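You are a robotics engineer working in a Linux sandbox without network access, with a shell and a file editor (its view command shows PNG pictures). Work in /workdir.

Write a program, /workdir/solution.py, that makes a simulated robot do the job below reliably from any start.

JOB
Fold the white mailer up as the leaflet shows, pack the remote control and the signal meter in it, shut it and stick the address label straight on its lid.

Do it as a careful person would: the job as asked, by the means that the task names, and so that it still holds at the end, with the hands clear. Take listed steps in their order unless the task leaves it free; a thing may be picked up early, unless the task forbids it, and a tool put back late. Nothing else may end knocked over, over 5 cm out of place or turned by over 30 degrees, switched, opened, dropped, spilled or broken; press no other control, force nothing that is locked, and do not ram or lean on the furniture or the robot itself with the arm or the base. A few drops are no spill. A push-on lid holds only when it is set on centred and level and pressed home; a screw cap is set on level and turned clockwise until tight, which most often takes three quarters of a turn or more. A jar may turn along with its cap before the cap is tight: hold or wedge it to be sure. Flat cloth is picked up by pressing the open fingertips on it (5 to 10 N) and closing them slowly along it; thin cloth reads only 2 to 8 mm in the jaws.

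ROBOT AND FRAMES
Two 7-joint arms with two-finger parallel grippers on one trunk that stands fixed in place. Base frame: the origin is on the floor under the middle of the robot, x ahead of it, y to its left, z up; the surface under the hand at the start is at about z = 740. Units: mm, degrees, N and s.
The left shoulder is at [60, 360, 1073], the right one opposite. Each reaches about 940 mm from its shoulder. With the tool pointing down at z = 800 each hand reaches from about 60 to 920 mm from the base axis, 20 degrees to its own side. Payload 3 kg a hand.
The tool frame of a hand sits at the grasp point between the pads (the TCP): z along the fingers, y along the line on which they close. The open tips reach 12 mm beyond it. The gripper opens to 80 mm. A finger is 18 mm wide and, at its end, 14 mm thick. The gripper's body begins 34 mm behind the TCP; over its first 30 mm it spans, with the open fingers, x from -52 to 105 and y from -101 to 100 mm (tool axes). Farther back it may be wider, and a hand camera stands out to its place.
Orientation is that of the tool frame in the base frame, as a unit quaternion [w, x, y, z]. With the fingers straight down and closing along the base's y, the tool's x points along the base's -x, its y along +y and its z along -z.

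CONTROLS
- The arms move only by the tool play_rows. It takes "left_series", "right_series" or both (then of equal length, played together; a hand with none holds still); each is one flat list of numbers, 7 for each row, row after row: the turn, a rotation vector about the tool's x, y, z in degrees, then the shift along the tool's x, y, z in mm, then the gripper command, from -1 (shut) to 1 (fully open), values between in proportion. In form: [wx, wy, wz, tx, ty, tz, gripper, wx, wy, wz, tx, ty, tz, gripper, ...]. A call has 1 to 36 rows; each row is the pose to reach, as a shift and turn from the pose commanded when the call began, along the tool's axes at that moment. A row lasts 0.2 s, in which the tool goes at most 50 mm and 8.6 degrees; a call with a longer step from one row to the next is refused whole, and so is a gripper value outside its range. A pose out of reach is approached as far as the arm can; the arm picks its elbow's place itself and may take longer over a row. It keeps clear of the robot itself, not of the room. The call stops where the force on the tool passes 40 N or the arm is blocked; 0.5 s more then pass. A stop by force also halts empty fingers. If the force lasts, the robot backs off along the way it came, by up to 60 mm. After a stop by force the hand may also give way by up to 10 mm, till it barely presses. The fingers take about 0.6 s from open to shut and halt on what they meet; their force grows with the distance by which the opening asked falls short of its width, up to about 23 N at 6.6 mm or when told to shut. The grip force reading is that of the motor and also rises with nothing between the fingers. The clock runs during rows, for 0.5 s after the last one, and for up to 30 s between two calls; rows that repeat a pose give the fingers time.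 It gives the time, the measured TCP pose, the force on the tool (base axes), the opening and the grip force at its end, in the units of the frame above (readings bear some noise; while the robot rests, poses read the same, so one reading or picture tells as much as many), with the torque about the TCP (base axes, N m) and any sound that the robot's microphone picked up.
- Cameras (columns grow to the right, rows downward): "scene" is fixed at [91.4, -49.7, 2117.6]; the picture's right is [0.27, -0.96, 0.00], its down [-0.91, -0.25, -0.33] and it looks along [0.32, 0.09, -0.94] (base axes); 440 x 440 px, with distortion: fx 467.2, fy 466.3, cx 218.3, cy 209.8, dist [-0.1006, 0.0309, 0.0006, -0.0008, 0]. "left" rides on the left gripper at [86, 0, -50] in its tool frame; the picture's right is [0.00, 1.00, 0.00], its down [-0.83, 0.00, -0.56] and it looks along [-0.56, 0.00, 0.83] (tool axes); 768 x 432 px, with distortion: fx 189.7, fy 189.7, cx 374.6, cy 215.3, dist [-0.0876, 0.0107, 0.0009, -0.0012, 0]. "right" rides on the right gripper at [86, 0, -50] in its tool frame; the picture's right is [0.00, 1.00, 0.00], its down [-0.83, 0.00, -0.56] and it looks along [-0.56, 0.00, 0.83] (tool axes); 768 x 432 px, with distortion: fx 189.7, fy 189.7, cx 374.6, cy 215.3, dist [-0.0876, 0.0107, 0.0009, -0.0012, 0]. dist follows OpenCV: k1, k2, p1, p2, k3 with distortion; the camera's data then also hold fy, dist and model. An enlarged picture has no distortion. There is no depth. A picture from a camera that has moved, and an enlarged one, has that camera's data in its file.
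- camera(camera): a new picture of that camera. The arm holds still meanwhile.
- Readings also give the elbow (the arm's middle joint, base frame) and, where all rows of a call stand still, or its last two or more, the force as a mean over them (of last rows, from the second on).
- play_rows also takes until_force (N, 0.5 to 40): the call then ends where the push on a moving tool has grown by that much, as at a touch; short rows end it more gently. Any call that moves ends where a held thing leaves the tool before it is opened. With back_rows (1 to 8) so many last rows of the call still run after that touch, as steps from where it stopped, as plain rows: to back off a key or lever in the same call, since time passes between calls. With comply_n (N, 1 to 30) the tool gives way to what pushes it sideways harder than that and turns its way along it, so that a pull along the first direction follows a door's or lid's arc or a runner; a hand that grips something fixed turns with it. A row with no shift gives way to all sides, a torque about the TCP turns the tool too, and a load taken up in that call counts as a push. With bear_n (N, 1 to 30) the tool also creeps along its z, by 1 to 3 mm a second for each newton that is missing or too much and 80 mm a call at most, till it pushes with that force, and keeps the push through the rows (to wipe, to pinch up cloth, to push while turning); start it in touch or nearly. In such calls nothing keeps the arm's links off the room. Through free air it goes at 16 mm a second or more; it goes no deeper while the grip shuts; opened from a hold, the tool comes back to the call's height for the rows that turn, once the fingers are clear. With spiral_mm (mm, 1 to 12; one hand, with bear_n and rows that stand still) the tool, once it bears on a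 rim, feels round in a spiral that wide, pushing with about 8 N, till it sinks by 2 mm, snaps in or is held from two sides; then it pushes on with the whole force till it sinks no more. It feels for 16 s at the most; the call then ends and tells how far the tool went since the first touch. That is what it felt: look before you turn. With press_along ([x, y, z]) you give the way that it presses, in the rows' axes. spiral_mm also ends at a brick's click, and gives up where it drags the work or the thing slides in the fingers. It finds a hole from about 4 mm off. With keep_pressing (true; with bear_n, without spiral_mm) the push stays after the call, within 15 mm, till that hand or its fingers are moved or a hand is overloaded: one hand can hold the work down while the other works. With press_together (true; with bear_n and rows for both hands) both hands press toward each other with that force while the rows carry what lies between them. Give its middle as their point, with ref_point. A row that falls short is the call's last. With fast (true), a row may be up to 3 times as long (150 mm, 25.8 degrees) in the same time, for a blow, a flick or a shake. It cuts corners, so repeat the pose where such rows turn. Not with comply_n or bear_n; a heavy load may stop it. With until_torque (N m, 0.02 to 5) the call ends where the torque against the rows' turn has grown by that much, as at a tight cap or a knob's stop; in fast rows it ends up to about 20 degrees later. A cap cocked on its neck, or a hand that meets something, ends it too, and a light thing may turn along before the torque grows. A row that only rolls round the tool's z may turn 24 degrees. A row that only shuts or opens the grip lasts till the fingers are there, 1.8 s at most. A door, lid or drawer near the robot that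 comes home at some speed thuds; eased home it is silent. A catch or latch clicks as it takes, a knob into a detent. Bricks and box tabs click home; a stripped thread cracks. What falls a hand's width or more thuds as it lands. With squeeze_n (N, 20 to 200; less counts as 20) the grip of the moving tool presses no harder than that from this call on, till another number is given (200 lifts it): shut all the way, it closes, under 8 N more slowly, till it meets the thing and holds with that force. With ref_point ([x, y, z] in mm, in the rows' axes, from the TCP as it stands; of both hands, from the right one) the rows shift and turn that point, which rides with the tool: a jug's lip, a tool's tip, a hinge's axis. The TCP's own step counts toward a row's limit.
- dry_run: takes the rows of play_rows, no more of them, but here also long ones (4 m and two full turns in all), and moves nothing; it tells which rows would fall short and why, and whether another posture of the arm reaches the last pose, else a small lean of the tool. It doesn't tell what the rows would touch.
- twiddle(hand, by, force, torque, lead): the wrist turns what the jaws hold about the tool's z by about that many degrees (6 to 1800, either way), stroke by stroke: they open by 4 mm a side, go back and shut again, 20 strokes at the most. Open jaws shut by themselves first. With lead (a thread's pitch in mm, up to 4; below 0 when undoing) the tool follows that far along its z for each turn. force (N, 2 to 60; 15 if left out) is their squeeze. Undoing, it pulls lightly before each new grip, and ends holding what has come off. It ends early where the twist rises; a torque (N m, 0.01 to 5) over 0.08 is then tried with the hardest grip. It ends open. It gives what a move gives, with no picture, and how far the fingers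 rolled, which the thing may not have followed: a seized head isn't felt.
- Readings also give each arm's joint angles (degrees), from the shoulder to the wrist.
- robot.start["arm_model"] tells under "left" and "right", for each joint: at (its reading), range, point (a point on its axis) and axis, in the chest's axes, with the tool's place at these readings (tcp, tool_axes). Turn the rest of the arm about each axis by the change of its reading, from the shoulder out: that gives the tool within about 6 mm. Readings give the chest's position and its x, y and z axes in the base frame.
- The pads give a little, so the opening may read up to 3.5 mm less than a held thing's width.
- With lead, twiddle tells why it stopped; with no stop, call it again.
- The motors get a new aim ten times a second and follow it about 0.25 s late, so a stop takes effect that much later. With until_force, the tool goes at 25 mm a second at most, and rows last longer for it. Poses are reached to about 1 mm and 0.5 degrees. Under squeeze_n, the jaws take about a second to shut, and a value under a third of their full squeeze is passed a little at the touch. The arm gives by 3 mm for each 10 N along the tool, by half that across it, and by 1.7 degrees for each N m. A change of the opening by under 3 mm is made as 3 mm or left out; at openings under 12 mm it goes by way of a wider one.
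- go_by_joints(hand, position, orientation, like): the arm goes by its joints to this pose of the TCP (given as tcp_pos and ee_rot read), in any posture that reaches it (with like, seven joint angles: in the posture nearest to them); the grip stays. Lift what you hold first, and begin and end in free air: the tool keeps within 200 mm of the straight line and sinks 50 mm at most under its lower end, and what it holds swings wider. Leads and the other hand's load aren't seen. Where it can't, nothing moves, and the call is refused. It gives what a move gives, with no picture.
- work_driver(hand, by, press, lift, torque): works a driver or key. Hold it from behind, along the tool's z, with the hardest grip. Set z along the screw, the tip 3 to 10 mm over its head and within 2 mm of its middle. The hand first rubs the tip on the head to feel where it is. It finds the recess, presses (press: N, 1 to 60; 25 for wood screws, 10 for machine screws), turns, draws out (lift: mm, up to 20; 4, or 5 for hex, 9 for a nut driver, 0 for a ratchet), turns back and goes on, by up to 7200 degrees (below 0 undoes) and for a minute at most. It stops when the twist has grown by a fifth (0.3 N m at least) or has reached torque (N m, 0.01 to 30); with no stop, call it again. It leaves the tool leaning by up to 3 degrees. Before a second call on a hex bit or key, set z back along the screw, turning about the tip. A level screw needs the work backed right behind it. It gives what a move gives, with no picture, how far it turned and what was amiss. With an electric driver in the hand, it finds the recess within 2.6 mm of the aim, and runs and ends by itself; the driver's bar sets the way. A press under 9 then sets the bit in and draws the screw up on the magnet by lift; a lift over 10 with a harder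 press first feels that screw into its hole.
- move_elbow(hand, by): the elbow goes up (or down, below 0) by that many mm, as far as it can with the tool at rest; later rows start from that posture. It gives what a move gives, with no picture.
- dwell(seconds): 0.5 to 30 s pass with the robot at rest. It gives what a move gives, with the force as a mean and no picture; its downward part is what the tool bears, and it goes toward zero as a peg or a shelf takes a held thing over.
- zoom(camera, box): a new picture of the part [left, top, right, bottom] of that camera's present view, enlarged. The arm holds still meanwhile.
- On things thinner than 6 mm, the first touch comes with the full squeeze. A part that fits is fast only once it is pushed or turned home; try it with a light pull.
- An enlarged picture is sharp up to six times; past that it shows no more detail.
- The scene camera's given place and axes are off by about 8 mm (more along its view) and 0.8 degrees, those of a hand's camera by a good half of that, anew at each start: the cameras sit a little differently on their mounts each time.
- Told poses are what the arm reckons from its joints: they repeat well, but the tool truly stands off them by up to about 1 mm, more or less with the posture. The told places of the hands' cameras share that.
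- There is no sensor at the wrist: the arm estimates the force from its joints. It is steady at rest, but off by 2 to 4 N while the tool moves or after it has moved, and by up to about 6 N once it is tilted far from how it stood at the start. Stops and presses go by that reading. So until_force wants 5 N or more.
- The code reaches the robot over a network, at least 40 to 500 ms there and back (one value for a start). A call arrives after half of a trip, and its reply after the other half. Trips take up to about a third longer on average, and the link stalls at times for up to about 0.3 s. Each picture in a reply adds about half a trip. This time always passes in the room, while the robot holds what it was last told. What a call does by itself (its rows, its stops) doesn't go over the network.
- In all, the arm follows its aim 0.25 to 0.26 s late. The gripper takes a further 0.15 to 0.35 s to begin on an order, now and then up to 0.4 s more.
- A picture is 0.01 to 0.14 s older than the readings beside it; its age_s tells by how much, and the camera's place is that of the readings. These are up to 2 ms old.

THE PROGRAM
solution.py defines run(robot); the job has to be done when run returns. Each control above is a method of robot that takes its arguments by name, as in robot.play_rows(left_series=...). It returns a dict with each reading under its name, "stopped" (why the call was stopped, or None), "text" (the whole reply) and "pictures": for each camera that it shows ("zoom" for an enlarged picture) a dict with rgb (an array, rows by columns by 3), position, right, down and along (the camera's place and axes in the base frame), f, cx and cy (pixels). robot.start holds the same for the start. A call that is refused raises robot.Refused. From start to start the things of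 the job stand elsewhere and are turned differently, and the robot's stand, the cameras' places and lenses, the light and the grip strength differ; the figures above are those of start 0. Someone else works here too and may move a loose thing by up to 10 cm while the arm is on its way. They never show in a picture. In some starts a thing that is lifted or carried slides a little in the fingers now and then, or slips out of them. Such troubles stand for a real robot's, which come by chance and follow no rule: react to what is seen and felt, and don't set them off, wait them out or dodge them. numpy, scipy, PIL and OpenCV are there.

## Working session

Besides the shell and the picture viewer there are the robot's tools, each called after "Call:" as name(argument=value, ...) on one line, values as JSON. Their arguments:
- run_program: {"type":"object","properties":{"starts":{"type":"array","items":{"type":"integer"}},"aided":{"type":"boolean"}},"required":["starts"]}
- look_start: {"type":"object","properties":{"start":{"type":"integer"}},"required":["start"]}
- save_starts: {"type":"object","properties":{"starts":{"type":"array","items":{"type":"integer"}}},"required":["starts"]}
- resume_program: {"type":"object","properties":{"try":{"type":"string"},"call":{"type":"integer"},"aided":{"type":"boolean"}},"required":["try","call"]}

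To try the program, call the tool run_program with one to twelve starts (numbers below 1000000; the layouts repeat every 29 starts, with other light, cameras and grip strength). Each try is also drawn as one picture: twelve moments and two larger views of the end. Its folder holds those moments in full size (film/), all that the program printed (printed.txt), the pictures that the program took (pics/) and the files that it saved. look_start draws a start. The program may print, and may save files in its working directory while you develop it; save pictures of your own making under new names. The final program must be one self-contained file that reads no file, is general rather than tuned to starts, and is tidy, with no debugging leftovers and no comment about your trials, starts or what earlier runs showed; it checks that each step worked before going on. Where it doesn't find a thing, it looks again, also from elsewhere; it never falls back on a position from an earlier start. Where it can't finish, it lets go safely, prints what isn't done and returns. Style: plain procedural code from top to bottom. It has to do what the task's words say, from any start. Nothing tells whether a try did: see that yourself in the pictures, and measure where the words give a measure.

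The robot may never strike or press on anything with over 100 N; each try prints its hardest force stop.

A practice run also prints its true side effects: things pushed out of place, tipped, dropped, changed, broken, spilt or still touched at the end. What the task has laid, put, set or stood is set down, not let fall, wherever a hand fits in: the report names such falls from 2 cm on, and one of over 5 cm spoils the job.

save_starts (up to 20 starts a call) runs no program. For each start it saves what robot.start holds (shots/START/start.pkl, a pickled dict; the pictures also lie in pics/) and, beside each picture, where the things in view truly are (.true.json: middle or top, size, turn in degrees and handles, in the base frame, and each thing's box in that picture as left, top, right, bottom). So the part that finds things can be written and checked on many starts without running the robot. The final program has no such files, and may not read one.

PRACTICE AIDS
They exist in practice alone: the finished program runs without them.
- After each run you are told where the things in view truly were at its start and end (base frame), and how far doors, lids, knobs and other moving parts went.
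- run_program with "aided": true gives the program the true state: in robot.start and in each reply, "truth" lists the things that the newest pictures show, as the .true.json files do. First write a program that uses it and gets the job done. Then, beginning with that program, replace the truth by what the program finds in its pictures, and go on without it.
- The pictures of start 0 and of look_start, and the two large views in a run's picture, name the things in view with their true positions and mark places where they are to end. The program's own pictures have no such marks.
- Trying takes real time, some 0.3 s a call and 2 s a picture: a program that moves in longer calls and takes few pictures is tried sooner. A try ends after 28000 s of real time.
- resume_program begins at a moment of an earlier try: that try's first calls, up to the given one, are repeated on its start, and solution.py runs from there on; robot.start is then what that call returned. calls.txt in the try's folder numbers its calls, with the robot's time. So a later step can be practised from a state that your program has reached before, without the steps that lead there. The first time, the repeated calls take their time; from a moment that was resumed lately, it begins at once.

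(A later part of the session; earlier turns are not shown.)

View /tmp/end_110.png

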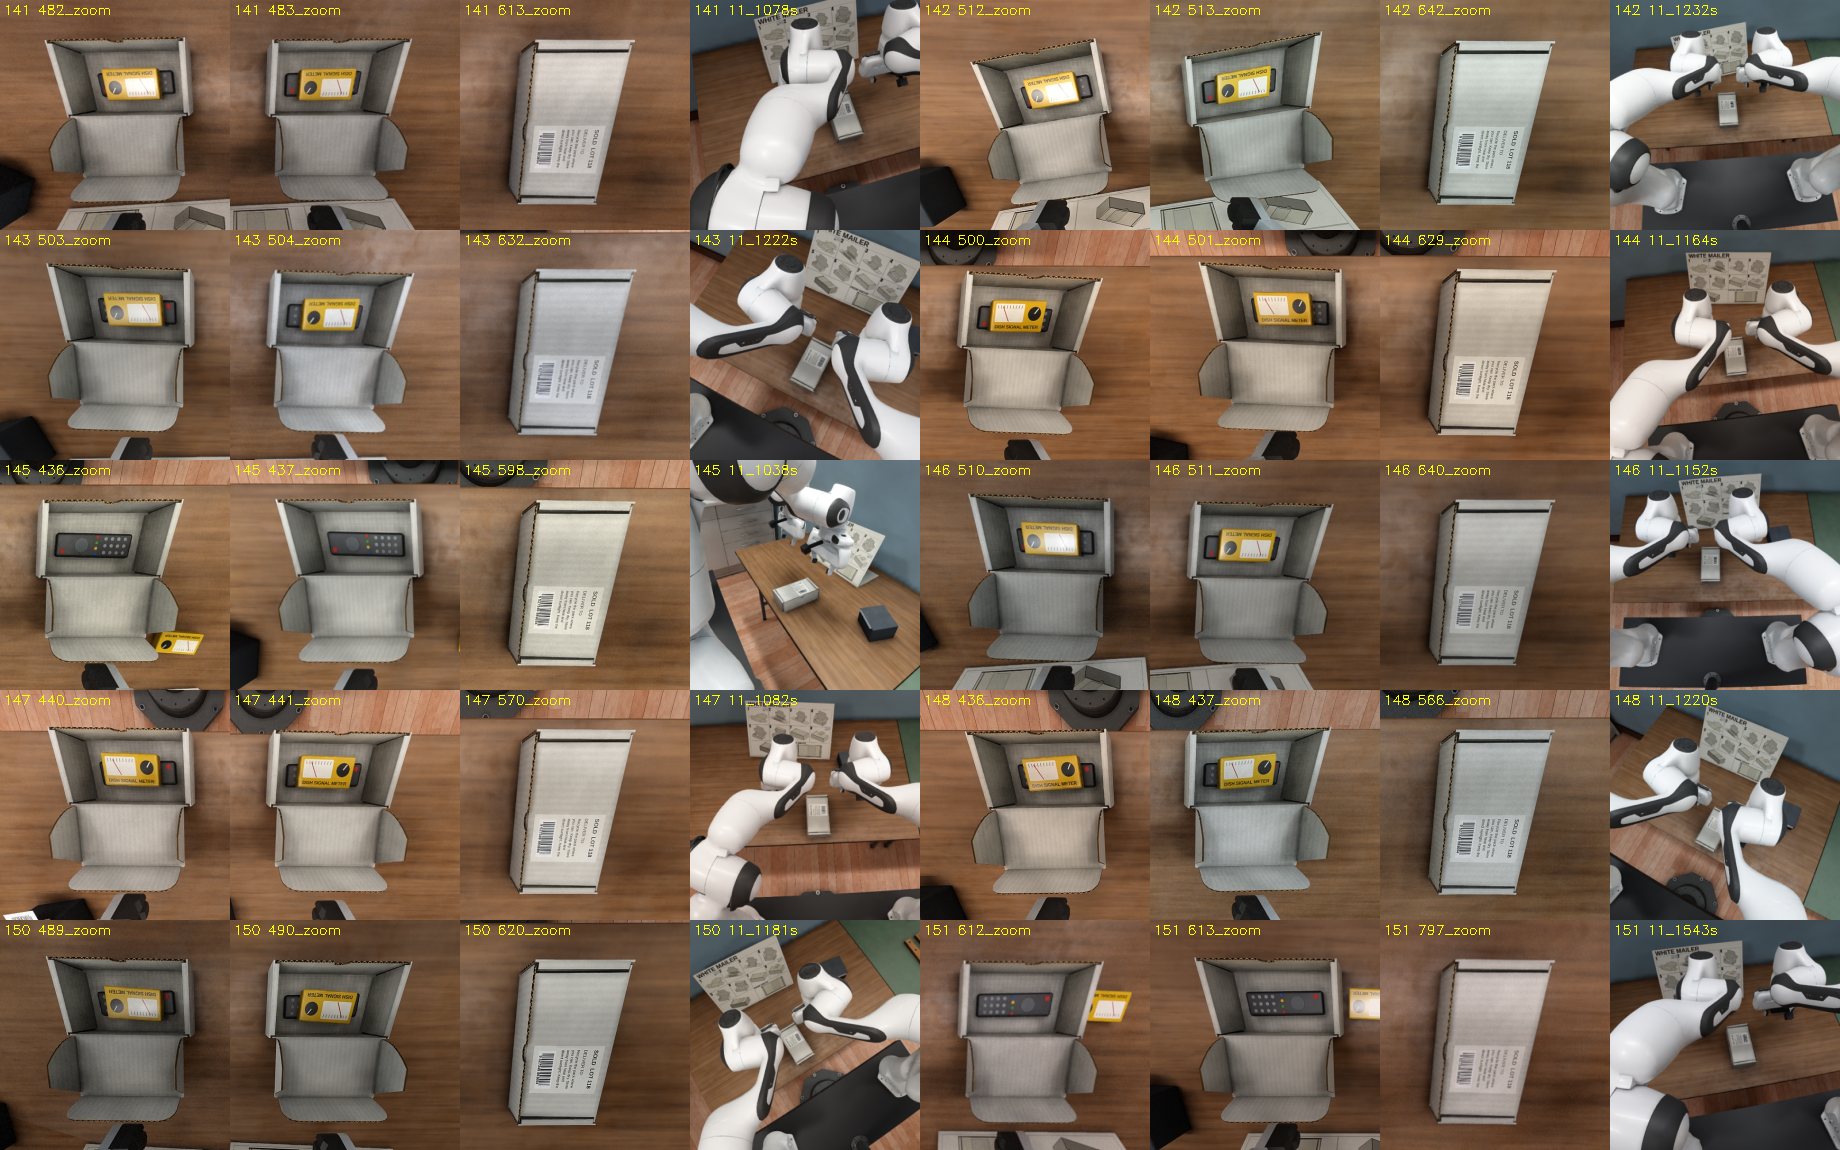

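Call:
run_program(starts=[149,152,153,154,155,156,157,158,159])

```text
start 149: the program ran to its end; ended at 1060 s after 519 calls; force stops 0; side effects: none; picture: runs/111_start149/film.png
truly, at the start (base frame, mm): white mailer middle [472.0, -112.0, 741.0], turned -117.0 degrees; remote control middle [515.0, 335.0, 748.0], turned 50.0 degrees; white mailer inside top [476.0, -114.0, 743.0], turned -117.0 degrees; signal meter middle [653.0, 264.0, 748.0], turned -165.0 degrees; address label middle [686.0, -390.0, 815.0], turned -91.0 degrees; white mailer right lid wing middle [568.0, -279.0, 741.0], turned to 0.0 degrees (shut 90.0, open 0.0); white mailer lid middle [616.0, -184.0, 741.0], turned to -0.0 degrees (shut 90.0, open 0.0); white mailer right back ear middle [492.0, -250.0, 741.0], turned to 0.0 degrees (shut 90.0, open 0.0); white mailer tuck flap middle [683.0, -218.0, 741.0], turned to -0.0 degrees (shut 90.0, open 0.0); label feeder middle [727.0, -391.0, 777.0], turned -91.0 degrees; white mailer back wall middle [545.0, -148.0, 741.0], turned to -0.0 degrees (shut 90.0, open 0.0); white mailer right outer wall middle [416.0, -224.0, 741.0], turned to -0.0 degrees (shut 90.0, open 0.0); white mailer right wall top middle [401.0, -253.0, 741.0], turned to -0.0 degrees (shut 90.0, open 0.0); white mailer left lid wing middle [663.0, -90.0, 741.0], turned to 0.0 degrees (shut 90.0, open 0.0); white mailer left inner wall middle [558.0, 58.0, 741.0], turned to -0.0 degrees (shut 90.0, open 0.0); white mailer right inner wall middle [386.0, -282.0, 741.0], turned to -0.0 degrees (shut 90.0, open 0.0)
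truly, at the end (base frame, mm): signal meter middle [447.0, 7.0, 767.0], turned -1.0 degrees; address label middle [469.0, 4.0, 800.0], turned 0.0 degrees; white mailer lid middle [448.0, 5.0, 798.0], turned to 91.5 degrees (shut 90.0, open 0.0); white mailer back wall middle [448.0, 56.0, 771.0], turned to 91.1 degrees (shut 90.0, open 0.0); white mailer right wall top middle [540.0, 4.0, 800.0], turned to 92.5 degrees (shut 90.0, open 0.0); white mailer front wall middle [447.0, -47.0, 771.0], turned to 89.3 degrees (shut 90.0, open 0.0); white mailer tuck flap middle [447.0, -44.0, 770.0], turned to 88.1 degrees (shut 90.0, open 0.0); white mailer right lid wing middle [532.0, 5.0, 777.0], turned to 89.5 degrees (shut 90.0, open 0.0); white mailer right inner wall middle [536.0, 4.0, 772.0], turned to 86.8 degrees (shut 90.0, open 0.0); white mailer left wall top middle [355.0, 6.0, 800.0], turned to 93.7 degrees (shut 90.0, open 0.0); white mailer right outer wall middle [544.0, 4.0, 771.0], turned to 89.5 degrees (shut 90.0, open 0.0); white mailer left front ear middle [355.0, -24.0, 770.0], turned to 89.4 degrees (shut 90.0, open 0.0); white mailer left lid wing middle [363.0, 7.0, 777.0], turned to 89.7 degrees (shut 90.0, open 0.0); white mailer left inner wall middle [359.0, 5.0, 771.0], turned to 85.6 degrees (shut 90.0, open 0.0); white mailer left outer wall middle [351.0, 6.0, 771.0], turned to 89.5 degrees (shut 90.0, open 0.0); leaflet middle [861.0, -58.0, 873.0], turned -91.0 degrees
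truly, parts that move: white mailer right lid wing turns from 90 (shut) to 0 (open) degrees: 0 at the start, 0 to 151.7 on the way, 89.5 at the end; white mailer lid turns from 90 (shut) to 0 (open) degrees: -0 at the start, -140 to 91.5 on the way, 91.5 at the end; white mailer right back ear turns from 90 (shut) to 0 (open) degrees: 0 at the start, -43.7 to 148.2 on the way, 89.5 at the end; white mailer tuck flap turns from 90 (shut) to 0 (open) degrees: -0 at the start, -0 to 114.1 on the way, 88.1 at the end; white mailer back wall turns from 90 (shut) to 0 (open) degrees: -0 at the start, -0 to 150.7 on the way, 91.1 at the end; white mailer right outer wall turns from 90 (shut) to 0 (open) degrees: -0 at the start, -0.2 to 90.4 on the way, 89.5 at the end; white mailer right wall top turns from 90 (shut) to 0 (open) degrees: -0 at the start, -0.4 to 92.9 on the way, 92.5 at the end; white mailer left lid wing turns from 90 (shut) to 0 (open) degrees: 0 at the start, 0 to 152 on the way, 89.7 at the end
The mailer is folded, packed, shut and labelled.

start 152: the program ran to its end; ended at 1084 s after 525 calls; force stops 0; side effects: none; picture: runs/111_start152/film.png
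truly, at the start (base frame, mm): white mailer middle [606.0, 4.0, 741.0], turned 62.0 degrees; remote control middle [725.0, 408.0, 748.0], turned 68.0 degrees; white mailer inside top [603.0, 6.0, 743.0], turned 62.0 degrees; signal meter middle [492.0, 307.0, 748.0], turned 11.0 degrees; address label middle [501.0, -385.0, 815.0], turned -76.0 degrees; white mailer right inner wall middle [694.0, 173.0, 741.0], turned to -0.0 degrees (shut 90.0, open 0.0); white mailer right back ear middle [589.0, 143.0, 741.0], turned to 0.0 degrees (shut 90.0, open 0.0); white mailer left wall top middle [533.0, -137.0, 741.0], turned to -0.0 degrees (shut 90.0, open 0.0); white mailer right lid wing middle [513.0, 172.0, 741.0], turned to 0.0 degrees (shut 90.0, open 0.0); white mailer left inner wall middle [518.0, -165.0, 741.0], turned to -0.0 degrees (shut 90.0, open 0.0); white mailer left outer wall middle [548.0, -107.0, 741.0], turned to -0.0 degrees (shut 90.0, open 0.0); white mailer right wall top middle [679.0, 144.0, 741.0], turned to -0.0 degrees (shut 90.0, open 0.0); white mailer left front ear middle [623.0, -135.0, 741.0], turned to -0.0 degrees (shut 90.0, open 0.0); white mailer right outer wall middle [664.0, 115.0, 741.0], turned to -0.0 degrees (shut 90.0, open 0.0); white mailer left back ear middle [482.0, -61.0, 741.0], turned to 0.0 degrees (shut 90.0, open 0.0); label feeder middle [541.0, -375.0, 777.0], turned -76.0 degrees
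truly, at the end (base frame, mm): white mailer middle [471.0, 14.0, 741.0], turned 1.0 degrees; white mailer inside top [471.0, 18.0, 743.0], turned 1.0 degrees; signal meter middle [473.0, 16.0, 767.0], turned -180.0 degrees; address label middle [494.0, 13.0, 800.0], turned 1.0 degrees; white mailer lid middle [471.0, 14.0, 798.0], turned to 91.5 degrees (shut 90.0, open 0.0); white mailer back wall middle [470.0, 65.0, 771.0], turned to 91.1 degrees (shut 90.0, open 0.0); white mailer right wall top middle [564.0, 15.0, 800.0], turned to 92.8 degrees (shut 90.0, open 0.0); white mailer front wall middle [472.0, -38.0, 771.0], turned to 89.3 degrees (shut 90.0, open 0.0); white mailer tuck flap middle [472.0, -35.0, 770.0], turned to 88.0 degrees (shut 90.0, open 0.0); white mailer right lid wing middle [556.0, 16.0, 777.0], turned to 89.6 degrees (shut 90.0, open 0.0); white mailer right inner wall middle [560.0, 15.0, 772.0], turned to 86.5 degrees (shut 90.0, open 0.0); white mailer right outer wall middle [567.0, 15.0, 771.0], turned to 89.5 degrees (shut 90.0, open 0.0); white mailer left wall top middle [378.0, 12.0, 800.0], turned to 93.7 degrees (shut 90.0, open 0.0); white mailer left front ear middle [379.0, -17.0, 770.0], turned to 89.4 degrees (shut 90.0, open 0.0); white mailer left lid wing middle [386.0, 14.0, 777.0], turned to 89.3 degrees (shut 90.0, open 0.0); white mailer left inner wall middle [382.0, 12.0, 771.0], turned to 85.6 degrees (shut 90.0, open 0.0)
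truly, parts that move: white mailer right inner wall turns from 90 (shut) to 0 (open) degrees: -0 at the start, -0 to 111.7 on the way, 86.5 at the end; white mailer right back ear turns from 90 (shut) to 0 (open) degrees: 0 at the start, -46.3 to 147.4 on the way, 89.5 at the end; white mailer left wall top turns from 90 (shut) to 0 (open) degrees: -0 at the start, -0.4 to 98.2 on the way, 93.7 at the end; white mailer right lid wing turns from 90 (shut) to 0 (open) degrees: 0 at the start, 0 to 152.2 on the way, 89.6 at the end; white mailer left inner wall turns from 90 (shut) to 0 (open) degrees: -0 at the start, -0 to 109.1 on the way, 85.6 at the end; white mailer left outer wall turns from 90 (shut) to 0 (open) degrees: -0 at the start, -0.5 to 90.4 on the way, 89.5 at the end; white mailer right wall top turns from 90 (shut) to 0 (open) degrees: -0 at the start, -0.4 to 92.9 on the way, 92.8 at the end; white mailer left front ear turns from 90 (shut) to 0 (open) degrees: -0 at the start, -33.5 to 143.2 on the way, 89.4 at the end
The mailer is folded, packed, shut and labelled.

start 153: the program ran to its end; ended at 1211 s after 596 calls; force stops 1, the hardest at 52 N; side effects: none; picture: runs/111_start153/film.png
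truly, at the start (base frame, mm): white mailer middle [366.0, -142.0, 741.0], turned -89.0 degrees; remote control middle [603.0, 197.0, 748.0], turned 171.0 degrees; white mailer inside top [370.0, -142.0, 743.0], turned -89.0 degrees; signal meter middle [340.0, 211.0, 748.0], turned -119.0 degrees; address label middle [622.0, -359.0, 815.0], turned -86.0 degrees; label feeder middle [663.0, -356.0, 777.0], turned -86.0 degrees; white mailer right lid wing middle [528.0, -245.0, 741.0], turned to 0.0 degrees (shut 90.0, open 0.0); white mailer left lid wing middle [524.0, -33.0, 741.0], turned to 0.0 degrees (shut 90.0, open 0.0); leaflet middle [824.0, -17.0, 873.0], turned -90.0 degrees; white mailer right back ear middle [447.0, -255.0, 741.0], turned to 0.0 degrees (shut 90.0, open 0.0); white mailer left back ear middle [443.0, -25.0, 741.0], turned to 0.0 degrees (shut 90.0, open 0.0); white mailer right inner wall middle [369.0, -332.0, 741.0], turned to -0.0 degrees (shut 90.0, open 0.0); white mailer right wall top middle [369.0, -300.0, 741.0], turned to -0.0 degrees (shut 90.0, open 0.0); white mailer right outer wall middle [368.0, -267.0, 741.0], turned to -0.0 degrees (shut 90.0, open 0.0); white mailer left inner wall middle [362.0, 48.0, 741.0], turned to -0.0 degrees (shut 90.0, open 0.0); white mailer lid middle [526.0, -139.0, 741.0], turned to -0.0 degrees (shut 90.0, open 0.0)
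truly, at the end (base frame, mm): signal meter middle [449.0, 2.0, 767.0], turned 0.0 degrees; address label middle [469.0, -2.0, 800.0], turned 0.0 degrees; white mailer lid middle [446.0, -2.0, 798.0], turned to 91.5 degrees (shut 90.0, open 0.0); white mailer back wall middle [446.0, 49.0, 771.0], turned to 91.1 degrees (shut 90.0, open 0.0); white mailer right wall top middle [539.0, -2.0, 800.0], turned to 91.5 degrees (shut 90.0, open 0.0); white mailer front wall middle [446.0, -54.0, 771.0], turned to 89.3 degrees (shut 90.0, open 0.0); white mailer tuck flap middle [446.0, -51.0, 770.0], turned to 88.1 degrees (shut 90.0, open 0.0); white mailer right lid wing middle [531.0, -1.0, 777.0], turned to 89.6 degrees (shut 90.0, open 0.0); white mailer right inner wall middle [535.0, -2.0, 772.0], turned to 87.8 degrees (shut 90.0, open 0.0); white mailer left wall top middle [353.0, -2.0, 800.0], turned to 93.7 degrees (shut 90.0, open 0.0); white mailer right outer wall middle [542.0, -2.0, 771.0], turned to 89.5 degrees (shut 90.0, open 0.0); white mailer left front ear middle [353.0, -31.0, 770.0], turned to 89.4 degrees (shut 90.0, open 0.0); white mailer left lid wing middle [362.0, 0.0, 777.0], turned to 89.8 degrees (shut 90.0, open 0.0); white mailer left inner wall middle [357.0, -2.0, 771.0], turned to 85.6 degrees (shut 90.0, open 0.0); white mailer left outer wall middle [350.0, -2.0, 771.0], turned to 89.5 degrees (shut 90.0, open 0.0); label feeder middle [663.0, -356.0, 777.0], turned -86.0 degrees
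truly, parts that move: white mailer right lid wing turns from 90 (shut) to 0 (open) degrees: 0 at the start, 0 to 152.1 on the way, 89.6 at the end; white mailer left lid wing turns from 90 (shut) to 0 (open) degrees: 0 at the start, 0 to 152.2 on the way, 89.8 at the end; white mailer right back ear turns from 90 (shut) to 0 (open) degrees: 0 at the start, -39.9 to 148 on the way, 89.5 at the end; white mailer left back ear turns from 90 (shut) to 0 (open) degrees: 0 at the start, -39.9 to 148 on the way, 89.5 at the end; white mailer right inner wall turns from 90 (shut) to 0 (open) degrees: -0 at the start, -0 to 114.8 on the way, 87.8 at the end; white mailer right wall top turns from 90 (shut) to 0 (open) degrees: -0 at the start, -0.4 to 91.9 on the way, 91.5 at the end; white mailer right outer wall turns from 90 (shut) to 0 (open) degrees: -0 at the start, -0 to 90.5 on the way, 89.5 at the end; white mailer left inner wall turns from 90 (shut) to 0 (open) degrees: -0 at the start, -0 to 108.5 on the way, 85.6 at the end
Trouble: a move was stopped: stopped in row 1 (left hand): the force on the tool passed its limit at 52 N (the readings are from after the stop); the commanded pose is now the measured one
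The mailer is folded, packed, shut and labelled.

start 154: the program ran to its end; ended at 1039 s after 525 calls; force stops 0; side effects: none; picture: runs/111_start154/film.png
truly, at the start (base frame, mm): white mailer middle [466.0, 72.0, 741.0], turned -150.0 degrees; remote control middle [390.0, 382.0, 748.0], turned -140.0 degrees; white mailer inside top [468.0, 69.0, 743.0], turned -150.0 degrees; signal meter middle [709.0, 356.0, 748.0], turned -154.0 degrees; address label middle [585.0, -319.0, 815.0], turned -55.0 degrees; white mailer tuck flap middle [583.0, -133.0, 741.0], turned to -0.0 degrees (shut 90.0, open 0.0); white mailer right lid wing middle [454.0, -120.0, 741.0], turned to 0.0 degrees (shut 90.0, open 0.0); white mailer lid middle [546.0, -67.0, 741.0], turned to -0.0 degrees (shut 90.0, open 0.0); label feeder middle [619.0, -296.0, 777.0], turned -55.0 degrees; white mailer back wall middle [507.0, 2.0, 741.0], turned to -0.0 degrees (shut 90.0, open 0.0); white mailer right back ear middle [406.0, -54.0, 741.0], turned to 0.0 degrees (shut 90.0, open 0.0); white mailer left lid wing middle [638.0, -15.0, 741.0], turned to 0.0 degrees (shut 90.0, open 0.0); white mailer left front ear middle [527.0, 198.0, 741.0], turned to -0.0 degrees (shut 90.0, open 0.0); white mailer left back ear middle [606.0, 60.0, 741.0], turned to 0.0 degrees (shut 90.0, open 0.0); white mailer right outer wall middle [357.0, 10.0, 741.0], turned to -0.0 degrees (shut 90.0, open 0.0); white mailer right wall top middle [329.0, -6.0, 741.0], turned to -0.0 degrees (shut 90.0, open 0.0)
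truly, at the end (base frame, mm): signal meter middle [451.0, 33.0, 767.0], turned 0.0 degrees; address label middle [469.0, 30.0, 800.0], turned 1.0 degrees; white mailer lid middle [448.0, 30.0, 798.0], turned to 91.5 degrees (shut 90.0, open 0.0); white mailer back wall middle [447.0, 80.0, 771.0], turned to 91.1 degrees (shut 90.0, open 0.0); white mailer right wall top middle [540.0, 30.0, 800.0], turned to 92.5 degrees (shut 90.0, open 0.0); white mailer front wall middle [448.0, -22.0, 771.0], turned to 89.3 degrees (shut 90.0, open 0.0); white mailer tuck flap middle [448.0, -19.0, 770.0], turned to 88.1 degrees (shut 90.0, open 0.0); white mailer right lid wing middle [532.0, 31.0, 777.0], turned to 89.6 degrees (shut 90.0, open 0.0); white mailer right inner wall middle [537.0, 30.0, 772.0], turned to 86.8 degrees (shut 90.0, open 0.0); white mailer left wall top middle [355.0, 29.0, 800.0], turned to 93.5 degrees (shut 90.0, open 0.0); white mailer right outer wall middle [544.0, 30.0, 771.0], turned to 89.5 degrees (shut 90.0, open 0.0); white mailer left front ear middle [355.0, 0.0, 770.0], turned to 89.4 degrees (shut 90.0, open 0.0); white mailer left lid wing middle [363.0, 30.0, 777.0], turned to 89.0 degrees (shut 90.0, open 0.0); white mailer left inner wall middle [359.0, 29.0, 771.0], turned to 85.8 degrees (shut 90.0, open 0.0); white mailer left outer wall middle [352.0, 29.0, 771.0], turned to 89.5 degrees (shut 90.0, open 0.0); label feeder middle [619.0, -296.0, 777.0], turned -55.0 degrees
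truly, parts that move: white mailer tuck flap turns from 90 (shut) to 0 (open) degrees: -0 at the start, -0 to 115.1 on the way, 88.1 at the end; white mailer right lid wing turns from 90 (shut) to 0 (open) degrees: 0 at the start, 0 to 151.5 on the way, 89.6 at the end; white mailer lid turns from 90 (shut) to 0 (open) degrees: -0 at the start, -140 to 91.5 on the way, 91.5 at the end; white mailer back wall turns from 90 (shut) to 0 (open) degrees: -0 at the start, -0 to 151.2 on the way, 91.1 at the end; white mailer right back ear turns from 90 (shut) to 0 (open) degrees: 0 at the start, -45.8 to 148.6 on the way, 89.5 at the end; white mailer left lid wing turns from 90 (shut) to 0 (open) degrees: 0 at the start, 0 to 150.9 on the way, 89 at the end; white mailer left front ear turns from 90 (shut) to 0 (open) degrees: -0 at the start, -31.9 to 144.1 on the way, 89.4 at the end; white mailer left back ear turns from 90 (shut) to 0 (open) degrees: 0 at the start, -45.8 to 148 on the way, 89.5 at the end
The mailer is folded, packed, shut and labelled.

start 155: the program ran to its end; ended at 1111 s after 505 calls; force stops 0; side effects: none; picture: runs/111_start155/film.png
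truly, at the start (base frame, mm): white mailer middle [600.0, 135.0, 741.0], turned -89.0 degrees; remote control middle [505.0, 563.0, 748.0], turned 176.0 degrees; white mailer inside top [604.0, 135.0, 743.0], turned -89.0 degrees; signal meter middle [684.0, 539.0, 748.0], turned -175.0 degrees; address label middle [661.0, -220.0, 815.0], turned -91.0 degrees; white mailer right wall top middle [604.0, -23.0, 741.0], turned to -0.0 degrees (shut 90.0, open 0.0); white mailer right inner wall middle [604.0, -55.0, 741.0], turned to -0.0 degrees (shut 90.0, open 0.0); white mailer right outer wall middle [603.0, 10.0, 741.0], turned to -0.0 degrees (shut 90.0, open 0.0); white mailer right front ear middle [523.0, 19.0, 741.0], turned to -0.0 degrees (shut 90.0, open 0.0); white mailer right back ear middle [682.0, 22.0, 741.0], turned to 0.0 degrees (shut 90.0, open 0.0); white mailer left inner wall middle [595.0, 326.0, 741.0], turned to -0.0 degrees (shut 90.0, open 0.0); white mailer left wall top middle [596.0, 294.0, 741.0], turned to -0.0 degrees (shut 90.0, open 0.0); white mailer left front ear middle [518.0, 248.0, 741.0], turned to -0.0 degrees (shut 90.0, open 0.0); white mailer left outer wall middle [597.0, 261.0, 741.0], turned to -0.0 degrees (shut 90.0, open 0.0); white mailer right lid wing middle [763.0, 33.0, 741.0], turned to 0.0 degrees (shut 90.0, open 0.0); label feeder middle [702.0, -221.0, 777.0], turned -91.0 degrees
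truly, at the end (base frame, mm): white mailer middle [517.0, 14.0, 741.0], turned -10.0 degrees; white mailer inside top [518.0, 18.0, 743.0], turned -10.0 degrees; signal meter middle [520.0, 18.0, 767.0], turned -11.0 degrees; address label middle [539.0, 11.0, 800.0], turned -10.0 degrees; white mailer right wall top middle [608.0, -3.0, 800.0], turned to 92.9 degrees (shut 90.0, open 0.0); white mailer lid middle [517.0, 15.0, 798.0], turned to 91.5 degrees (shut 90.0, open 0.0); white mailer back wall middle [526.0, 64.0, 771.0], turned to 91.1 degrees (shut 90.0, open 0.0); white mailer front wall middle [507.0, -37.0, 771.0], turned to 89.3 degrees (shut 90.0, open 0.0); white mailer tuck flap middle [508.0, -34.0, 770.0], turned to 88.1 degrees (shut 90.0, open 0.0); white mailer right lid wing middle [600.0, 0.0, 777.0], turned to 89.9 degrees (shut 90.0, open 0.0); white mailer left wall top middle [426.0, 31.0, 800.0], turned to 93.9 degrees (shut 90.0, open 0.0); white mailer right inner wall middle [604.0, -2.0, 771.0], turned to 86.4 degrees (shut 90.0, open 0.0); white mailer right outer wall middle [611.0, -3.0, 771.0], turned to 89.5 degrees (shut 90.0, open 0.0); white mailer left lid wing middle [434.0, 31.0, 777.0], turned to 89.9 degrees (shut 90.0, open 0.0); white mailer left inner wall middle [429.0, 31.0, 771.0], turned to 85.4 degrees (shut 90.0, open 0.0); white mailer left outer wall middle [422.0, 32.0, 771.0], turned to 89.6 degrees (shut 90.0, open 0.0)
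truly, parts that move: white mailer right wall top turns from 90 (shut) to 0 (open) degrees: -0 at the start, -0.4 to 93 on the way, 92.9 at the end; white mailer right inner wall turns from 90 (shut) to 0 (open) degrees: -0 at the start, -0 to 111.6 on the way, 86.4 at the end; white mailer right outer wall turns from 90 (shut) to 0 (open) degrees: -0 at the start, -0.6 to 90.5 on the way, 89.5 at the end; white mailer right front ear turns from 90 (shut) to 0 (open) degrees: -0 at the start, -32.2 to 144.1 on the way, 89.4 at the end; white mailer right back ear turns from 90 (shut) to 0 (open) degrees: 0 at the start, -50.7 to 147.5 on the way, 89.5 at the end; white mailer left inner wall turns from 90 (shut) to 0 (open) degrees: -0 at the start, -0 to 110.4 on the way, 85.4 at the end; white mailer left wall top turns from 90 (shut) to 0 (open) degrees: -0 at the start, -0.4 to 98.3 on the way, 93.9 at the end; white mailer left front ear turns from 90 (shut) to 0 (open) degrees: -0 at the start, -32.2 to 143.7 on the way, 89.4 at the end
The mailer is folded, packed, shut and labelled.

start 156: the program ran to its end; ended at 1139 s after 594 calls; force stops 0; side effects: none; picture: runs/111_start156/film.png
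truly, at the start (base frame, mm): white mailer middle [553.0, 176.0, 741.0], turned -114.0 degrees; remote control middle [771.0, 423.0, 748.0], turned 70.0 degrees; white mailer inside top [557.0, 174.0, 743.0], turned -114.0 degrees; signal meter middle [563.0, 462.0, 748.0], turned -13.0 degrees; address label middle [700.0, -87.0, 815.0], turned -122.0 degrees; white mailer right inner wall middle [476.0, 2.0, 741.0], turned to -0.0 degrees (shut 90.0, open 0.0); white mailer right wall top middle [489.0, 31.0, 741.0], turned to -0.0 degrees (shut 90.0, open 0.0); white mailer right outer wall middle [502.0, 61.0, 741.0], turned to -0.0 degrees (shut 90.0, open 0.0); white mailer right back ear middle [579.0, 39.0, 741.0], turned to 0.0 degrees (shut 90.0, open 0.0); white mailer right front ear middle [434.0, 103.0, 741.0], turned to -0.0 degrees (shut 90.0, open 0.0); white mailer right lid wing middle [657.0, 14.0, 741.0], turned to 0.0 degrees (shut 90.0, open 0.0); label feeder middle [735.0, -109.0, 777.0], turned -122.0 degrees; white mailer back wall middle [627.0, 143.0, 741.0], turned to -0.0 degrees (shut 90.0, open 0.0); white mailer front wall middle [479.0, 209.0, 741.0], turned to 0.0 degrees (shut 90.0, open 0.0); white mailer left front ear middle [527.0, 313.0, 741.0], turned to -0.0 degrees (shut 90.0, open 0.0); white mailer lid middle [700.0, 111.0, 741.0], turned to -0.0 degrees (shut 90.0, open 0.0)
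truly, at the end (base frame, mm): white mailer inside top [519.0, 162.0, 743.0], turned 0.0 degrees; signal meter middle [519.0, 158.0, 767.0], turned 0.0 degrees; address label middle [541.0, 157.0, 800.0], turned 0.0 degrees; white mailer lid middle [519.0, 158.0, 798.0], turned to 91.5 degrees (shut 90.0, open 0.0); white mailer back wall middle [519.0, 209.0, 771.0], turned to 91.1 degrees (shut 90.0, open 0.0); white mailer right wall top middle [612.0, 159.0, 800.0], turned to 91.3 degrees (shut 90.0, open 0.0); white mailer front wall middle [519.0, 106.0, 771.0], turned to 89.3 degrees (shut 90.0, open 0.0); white mailer tuck flap middle [519.0, 109.0, 770.0], turned to 88.0 degrees (shut 90.0, open 0.0); white mailer right back ear middle [611.0, 187.0, 769.0], turned to 89.5 degrees (shut 90.0, open 0.0); white mailer right front ear middle [612.0, 129.0, 770.0], turned to 89.4 degrees (shut 90.0, open 0.0); white mailer right lid wing middle [604.0, 160.0, 777.0], turned to 89.0 degrees (shut 90.0, open 0.0); white mailer right inner wall middle [608.0, 159.0, 772.0], turned to 88.0 degrees (shut 90.0, open 0.0); white mailer left wall top middle [426.0, 157.0, 800.0], turned to 93.5 degrees (shut 90.0, open 0.0); white mailer right outer wall middle [615.0, 159.0, 771.0], turned to 89.5 degrees (shut 90.0, open 0.0); white mailer left front ear middle [427.0, 128.0, 770.0], turned to 89.4 degrees (shut 90.0, open 0.0); white mailer left lid wing middle [435.0, 159.0, 777.0], turned to 90.2 degrees (shut 90.0, open 0.0)
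truly, parts that move: white mailer right inner wall turns from 90 (shut) to 0 (open) degrees: -0 at the start, -0 to 113.3 on the way, 88 at the end; white mailer right wall top turns from 90 (shut) to 0 (open) degrees: -0 at the start, -0.4 to 91.6 on the way, 91.3 at the end; white mailer right outer wall turns from 90 (shut) to 0 (open) degrees: -0 at the start, -0.1 to 90.5 on the way, 89.5 at the end; white mailer right back ear turns from 90 (shut) to 0 (open) degrees: 0 at the start, -42.9 to 148 on the way, 89.5 at the end; white mailer right front ear turns from 90 (shut) to 0 (open) degrees: -0 at the start, -28.4 to 143.9 on the way, 89.4 at the end; white mailer right lid wing turns from 90 (shut) to 0 (open) degrees: 0 at the start, 0 to 150.8 on the way, 89 at the end; white mailer back wall turns from 90 (shut) to 0 (open) degrees: -0 at the start, -0 to 150.5 on the way, 91.1 at the end; white mailer front wall turns from 90 (shut) to 0 (open) degrees: 0 at the start, 0 to 148.7 on the way, 89.3 at the end
Trouble: the meter slipped out of the fingers
The mailer is folded, packed, shut and labelled.

start 157: the program ran to its end; ended at 1328 s after 696 calls; force stops 2, the hardest at 40 N; side effects: none; picture: runs/111_start157/film.png
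truly, at the start (base frame, mm): white mailer middle [474.0, 94.0, 741.0], turned 128.0 degrees; remote control middle [475.0, 346.0, 748.0], turned 66.0 degrees; white mailer inside top [471.0, 91.0, 743.0], turned 128.0 degrees; signal meter middle [656.0, 240.0, 748.0], turned 19.0 degrees; address label middle [575.0, -309.0, 815.0], turned -95.0 degrees; label feeder middle [615.0, -313.0, 777.0], turned -95.0 degrees; white mailer right front ear middle [466.0, 233.0, 741.0], turned to -0.0 degrees (shut 90.0, open 0.0); white mailer left inner wall middle [591.0, -57.0, 741.0], turned to -0.0 degrees (shut 90.0, open 0.0); white mailer right inner wall middle [357.0, 244.0, 741.0], turned to 0.0 degrees (shut 90.0, open 0.0); white mailer right wall top middle [377.0, 219.0, 741.0], turned to -0.0 degrees (shut 90.0, open 0.0); white mailer right outer wall middle [397.0, 193.0, 741.0], turned to -0.0 degrees (shut 90.0, open 0.0); white mailer front wall middle [538.0, 143.0, 741.0], turned to 0.0 degrees (shut 90.0, open 0.0); white mailer left wall top middle [571.0, -31.0, 741.0], turned to -0.0 degrees (shut 90.0, open 0.0); leaflet middle [866.0, 11.0, 873.0], turned -92.0 degrees; white mailer left outer wall middle [551.0, -5.0, 741.0], turned to -0.0 degrees (shut 90.0, open 0.0); white mailer left back ear middle [481.0, -46.0, 741.0], turned to 0.0 degrees (shut 90.0, open 0.0)
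truly, at the end (base frame, mm): signal meter middle [448.0, 31.0, 767.0], turned 176.0 degrees; address label middle [472.0, 27.0, 800.0], turned 0.0 degrees; white mailer lid middle [449.0, 28.0, 798.0], turned to 91.5 degrees (shut 90.0, open 0.0); white mailer back wall middle [449.0, 79.0, 771.0], turned to 91.1 degrees (shut 90.0, open 0.0); white mailer front wall middle [448.0, -24.0, 771.0], turned to 89.3 degrees (shut 90.0, open 0.0); white mailer right wall top middle [541.0, 26.0, 801.0], turned to 89.0 degrees (shut 90.0, open 0.0); white mailer tuck flap middle [448.0, -21.0, 770.0], turned to 88.1 degrees (shut 90.0, open 0.0); white mailer right lid wing middle [533.0, 28.0, 777.0], turned to 89.3 degrees (shut 90.0, open 0.0); white mailer right inner wall middle [537.0, 26.0, 772.0], turned to 90.3 degrees (shut 90.0, open 0.0); white mailer left wall top middle [356.0, 29.0, 800.0], turned to 93.8 degrees (shut 90.0, open 0.0); white mailer right outer wall middle [545.0, 26.0, 771.0], turned to 89.5 degrees (shut 90.0, open 0.0); white mailer left front ear middle [355.0, 0.0, 770.0], turned to 89.4 degrees (shut 90.0, open 0.0); white mailer left lid wing middle [364.0, 30.0, 777.0], turned to 89.5 degrees (shut 90.0, open 0.0); white mailer left inner wall middle [360.0, 29.0, 771.0], turned to 85.5 degrees (shut 90.0, open 0.0); white mailer left outer wall middle [352.0, 29.0, 771.0], turned to 89.5 degrees (shut 90.0, open 0.0); label feeder middle [614.0, -313.0, 777.0], turned -95.0 degrees
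truly, parts that move: white mailer right front ear turns from 90 (shut) to 0 (open) degrees: -0 at the start, -30.3 to 144.6 on the way, 89.4 at the end; white mailer left inner wall turns from 90 (shut) to 0 (open) degrees: -0 at the start, -0 to 108.4 on the way, 85.5 at the end; white mailer right inner wall turns from 90 (shut) to 0 (open) degrees: 0 at the start, 0 to 123.3 on the way, 90.3 at the end; white mailer right wall top turns from 90 (shut) to 0 (open) degrees: -0 at the start, -0.4 to 90.3 on the way, 89 at the end; white mailer right outer wall turns from 90 (shut) to 0 (open) degrees: -0 at the start, -0.9 to 90.6 on the way, 89.5 at the end; white mailer front wall turns from 90 (shut) to 0 (open) degrees: 0 at the start, 0 to 149.2 on the way, 89.3 at the end; white mailer left wall top turns from 90 (shut) to 0 (open) degrees: -0 at the start, -0.4 to 98.3 on the way, 93.8 at the end; white mailer left outer wall turns from 90 (shut) to 0 (open) degrees: -0 at the start, -0.2 to 90.4 on the way, 89.5 at the end
Trouble: a move was stopped: stopped in row 36 (right hand): the force on the tool passed its limit at 40 N (the readings are from after the stop); the commanded pose is now the measured one
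Trouble: a move was stopped: stopped in row 20 (right hand): the force on the tool passed its limit at 40 N (the readings are from after the stop); the commanded pose is now the measured one
The mailer is folded, packed, shut and labelled.

start 158: the program ran to its end; ended at 599 s after 332 calls; force stops 1, the hardest at 45 N; side effects: none; picture: runs/111_start158/film.png
truly, at the start (base frame, mm): white mailer middle [557.0, 58.0, 741.0], turned 117.0 degrees; remote control middle [345.0, 275.0, 748.0], turned -38.0 degrees; white mailer inside top [553.0, 56.0, 743.0], turned 117.0 degrees; signal meter middle [477.0, 367.0, 748.0], turned 39.0 degrees; address label middle [378.0, -199.0, 815.0], turned -104.0 degrees; white mailer right inner wall middle [471.0, 227.0, 741.0], turned to -0.0 degrees (shut 90.0, open 0.0); white mailer left lid wing middle [461.0, -109.0, 741.0], turned to 0.0 degrees (shut 90.0, open 0.0); white mailer left back ear middle [538.0, -81.0, 741.0], turned to 0.0 degrees (shut 90.0, open 0.0); white mailer lid middle [413.0, -15.0, 741.0], turned to -0.0 degrees (shut 90.0, open 0.0); white mailer back wall middle [484.0, 21.0, 741.0], turned to -0.0 degrees (shut 90.0, open 0.0); white mailer right wall top middle [485.0, 199.0, 741.0], turned to -0.0 degrees (shut 90.0, open 0.0); label feeder middle [418.0, -210.0, 777.0], turned -104.0 degrees; white mailer right outer wall middle [500.0, 170.0, 741.0], turned to -0.0 degrees (shut 90.0, open 0.0); white mailer right front ear middle [576.0, 196.0, 741.0], turned to -0.0 degrees (shut 90.0, open 0.0); white mailer left outer wall middle [613.0, -54.0, 741.0], turned to -0.0 degrees (shut 90.0, open 0.0); white mailer tuck flap middle [346.0, -49.0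, 741.0], turned to -0.0 degrees (shut 90.0, open 0.0)
truly, at the end (base frame, mm): white mailer middle [449.0, 155.0, 759.0], turned -98.0 degrees; remote control middle [362.0, 440.0, 748.0], turned 7.0 degrees; white mailer inside top [453.0, 154.0, 759.0], turned -98.0 degrees; signal meter middle [538.0, 439.0, 748.0], turned 39.0 degrees; address label middle [378.0, -199.0, 815.0], turned -104.0 degrees; white mailer right lid wing middle [595.0, 50.0, 770.0], turned to 89.4 degrees (shut 90.0, open 0.0); white mailer left front ear middle [415.0, 274.0, 805.0], turned to -15.0 degrees (shut 90.0, open 0.0); white mailer left lid wing middle [617.0, 220.0, 770.0], turned to 83.9 degrees (shut 90.0, open 0.0); white mailer left back ear middle [539.0, 259.0, 748.0], turned to 0.2 degrees (shut 90.0, open 0.0); white mailer right back ear middle [509.0, 31.0, 748.0], turned to 0.1 degrees (shut 90.0, open 0.0); white mailer left wall top middle [469.0, 312.0, 759.0], turned to 0.1 degrees (shut 90.0, open 0.0); white mailer left outer wall middle [465.0, 279.0, 759.0], turned to 0.3 degrees (shut 90.0, open 0.0); white mailer left inner wall middle [474.0, 343.0, 760.0], turned to 0.1 degrees (shut 90.0, open 0.0); white mailer right front ear middle [385.0, 48.0, 805.0], turned to -15.0 degrees (shut 90.0, open 0.0); white mailer right outer wall middle [432.0, 30.0, 759.0], turned to 0.1 degrees (shut 90.0, open 0.0); white mailer right wall top middle [428.0, -2.0, 759.0], turned to 0.0 degrees (shut 90.0, open 0.0)
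truly, parts that move: white mailer right inner wall turns from 90 (shut) to 0 (open) degrees: -0 at the start, -0 to -0 on the way, 0 at the end; white mailer left lid wing turns from 90 (shut) to 0 (open) degrees: 0 at the start, 0 to 153.9 on the way, 83.9 at the end; white mailer left back ear turns from 90 (shut) to 0 (open) degrees: 0 at the start, 0 to 0.3 on the way, 0.2 at the end; white mailer lid turns from 90 (shut) to 0 (open) degrees: -0 at the start, -30.2 to -0 on the way, -21.5 at the end; white mailer back wall turns from 90 (shut) to 0 (open) degrees: -0 at the start, -0 to 66.5 on the way, 33 at the end; white mailer right wall top turns from 90 (shut) to 0 (open) degrees: -0 at the start, -0 to -0 on the way, 0 at the end; white mailer right outer wall turns from 90 (shut) to 0 (open) degrees: -0 at the start, -0 to 0.5 on the way, 0.1 at the end; white mailer right front ear turns from 90 (shut) to 0 (open) degrees: -0 at the start, -34.1 to 0.6 on the way, -15 at the end
Trouble: a move was stopped: stopped in row 28 (left hand): the force on the tool passed its limit at 45 N (the readings are from after the stop); the commanded pose is now the measured one
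Trouble: the mailer was not found
Not done: folding the mailer, packing it, shutting it, labelling it

start 159: the program ran to its end; ended at 1226 s after 580 calls; force stops 0; side effects: none; picture: runs/111_start159/film.png
truly, at the start (base frame, mm): white mailer middle [366.0, -58.0, 741.0], turned -112.0 degrees; remote control middle [393.0, 247.0, 748.0], turned 159.0 degrees; white mailer inside top [370.0, -60.0, 743.0], turned -112.0 degrees; signal meter middle [559.0, 126.0, 748.0], turned -14.0 degrees; address label middle [445.0, -445.0, 815.0], turned -112.0 degrees; white mailer right lid wing middle [476.0, -216.0, 741.0], turned to 0.0 degrees (shut 90.0, open 0.0); white mailer right back ear middle [398.0, -195.0, 741.0], turned to 0.0 degrees (shut 90.0, open 0.0); white mailer lid middle [515.0, -118.0, 741.0], turned to -0.0 degrees (shut 90.0, open 0.0); white mailer tuck flap middle [586.0, -146.0, 741.0], turned to -0.0 degrees (shut 90.0, open 0.0); white mailer back wall middle [441.0, -88.0, 741.0], turned to -0.0 degrees (shut 90.0, open 0.0); white mailer right outer wall middle [320.0, -175.0, 741.0], turned to -0.0 degrees (shut 90.0, open 0.0); white mailer right wall top middle [308.0, -206.0, 741.0], turned to -0.0 degrees (shut 90.0, open 0.0); white mailer left inner wall middle [436.0, 119.0, 741.0], turned to -0.0 degrees (shut 90.0, open 0.0); white mailer right inner wall middle [296.0, -235.0, 741.0], turned to -0.0 degrees (shut 90.0, open 0.0); white mailer left back ear middle [482.0, 19.0, 741.0], turned to 0.0 degrees (shut 90.0, open 0.0); white mailer left wall top middle [425.0, 89.0, 741.0], turned to -0.0 degrees (shut 90.0, open 0.0)
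truly, at the end (base frame, mm): white mailer middle [447.0, 5.0, 741.0], turned 0.0 degrees; signal meter middle [446.0, 9.0, 767.0], turned 0.0 degrees; address label middle [468.0, 5.0, 800.0], turned 0.0 degrees; white mailer lid middle [447.0, 5.0, 798.0], turned to 91.5 degrees (shut 90.0, open 0.0); white mailer back wall middle [447.0, 56.0, 771.0], turned to 91.1 degrees (shut 90.0, open 0.0); white mailer right wall top middle [539.0, 5.0, 800.0], turned to 92.9 degrees (shut 90.0, open 0.0); white mailer front wall middle [446.0, -47.0, 771.0], turned to 89.3 degrees (shut 90.0, open 0.0); white mailer tuck flap middle [446.0, -44.0, 770.0], turned to 88.1 degrees (shut 90.0, open 0.0); white mailer right lid wing middle [531.0, 6.0, 777.0], turned to 89.6 degrees (shut 90.0, open 0.0); white mailer right inner wall middle [535.0, 5.0, 771.0], turned to 86.4 degrees (shut 90.0, open 0.0); white mailer left wall top middle [354.0, 5.0, 800.0], turned to 93.3 degrees (shut 90.0, open 0.0); white mailer right outer wall middle [543.0, 5.0, 771.0], turned to 89.5 degrees (shut 90.0, open 0.0); white mailer left front ear middle [354.0, -24.0, 770.0], turned to 89.4 degrees (shut 90.0, open 0.0); white mailer left lid wing middle [362.0, 6.0, 777.0], turned to 90.4 degrees (shut 90.0, open 0.0); white mailer left inner wall middle [358.0, 5.0, 771.0], turned to 86.0 degrees (shut 90.0, open 0.0); white mailer left outer wall middle [350.0, 5.0, 771.0], turned to 89.5 degrees (shut 90.0, open 0.0)
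truly, parts that move: white mailer right lid wing turns from 90 (shut) to 0 (open) degrees: 0 at the start, 0 to 152 on the way, 89.6 at the end; white mailer right back ear turns from 90 (shut) to 0 (open) degrees: 0 at the start, -39.4 to 148.1 on the way, 89.5 at the end; white mailer lid turns from 90 (shut) to 0 (open) degrees: -0 at the start, -139.8 to 91.5 on the way, 91.5 at the end; white mailer tuck flap turns from 90 (shut) to 0 (open) degrees: -0 at the start, -0 to 113 on the way, 88.1 at the end; white mailer back wall turns from 90 (shut) to 0 (open) degrees: -0 at the start, -0 to 149.6 on the way, 91.1 at the end; white mailer right outer wall turns from 90 (shut) to 0 (open) degrees: -0 at the start, -0.1 to 90.4 on the way, 89.5 at the end; white mailer right wall top turns from 90 (shut) to 0 (open) degrees: -0 at the start, -0.4 to 93.1 on the way, 92.9 at the end; white mailer left inner wall turns from 90 (shut) to 0 (open) degrees: -0 at the start, -0 to 109.6 on the way, 86 at the end
The mailer is folded, packed, shut and labelled.
```

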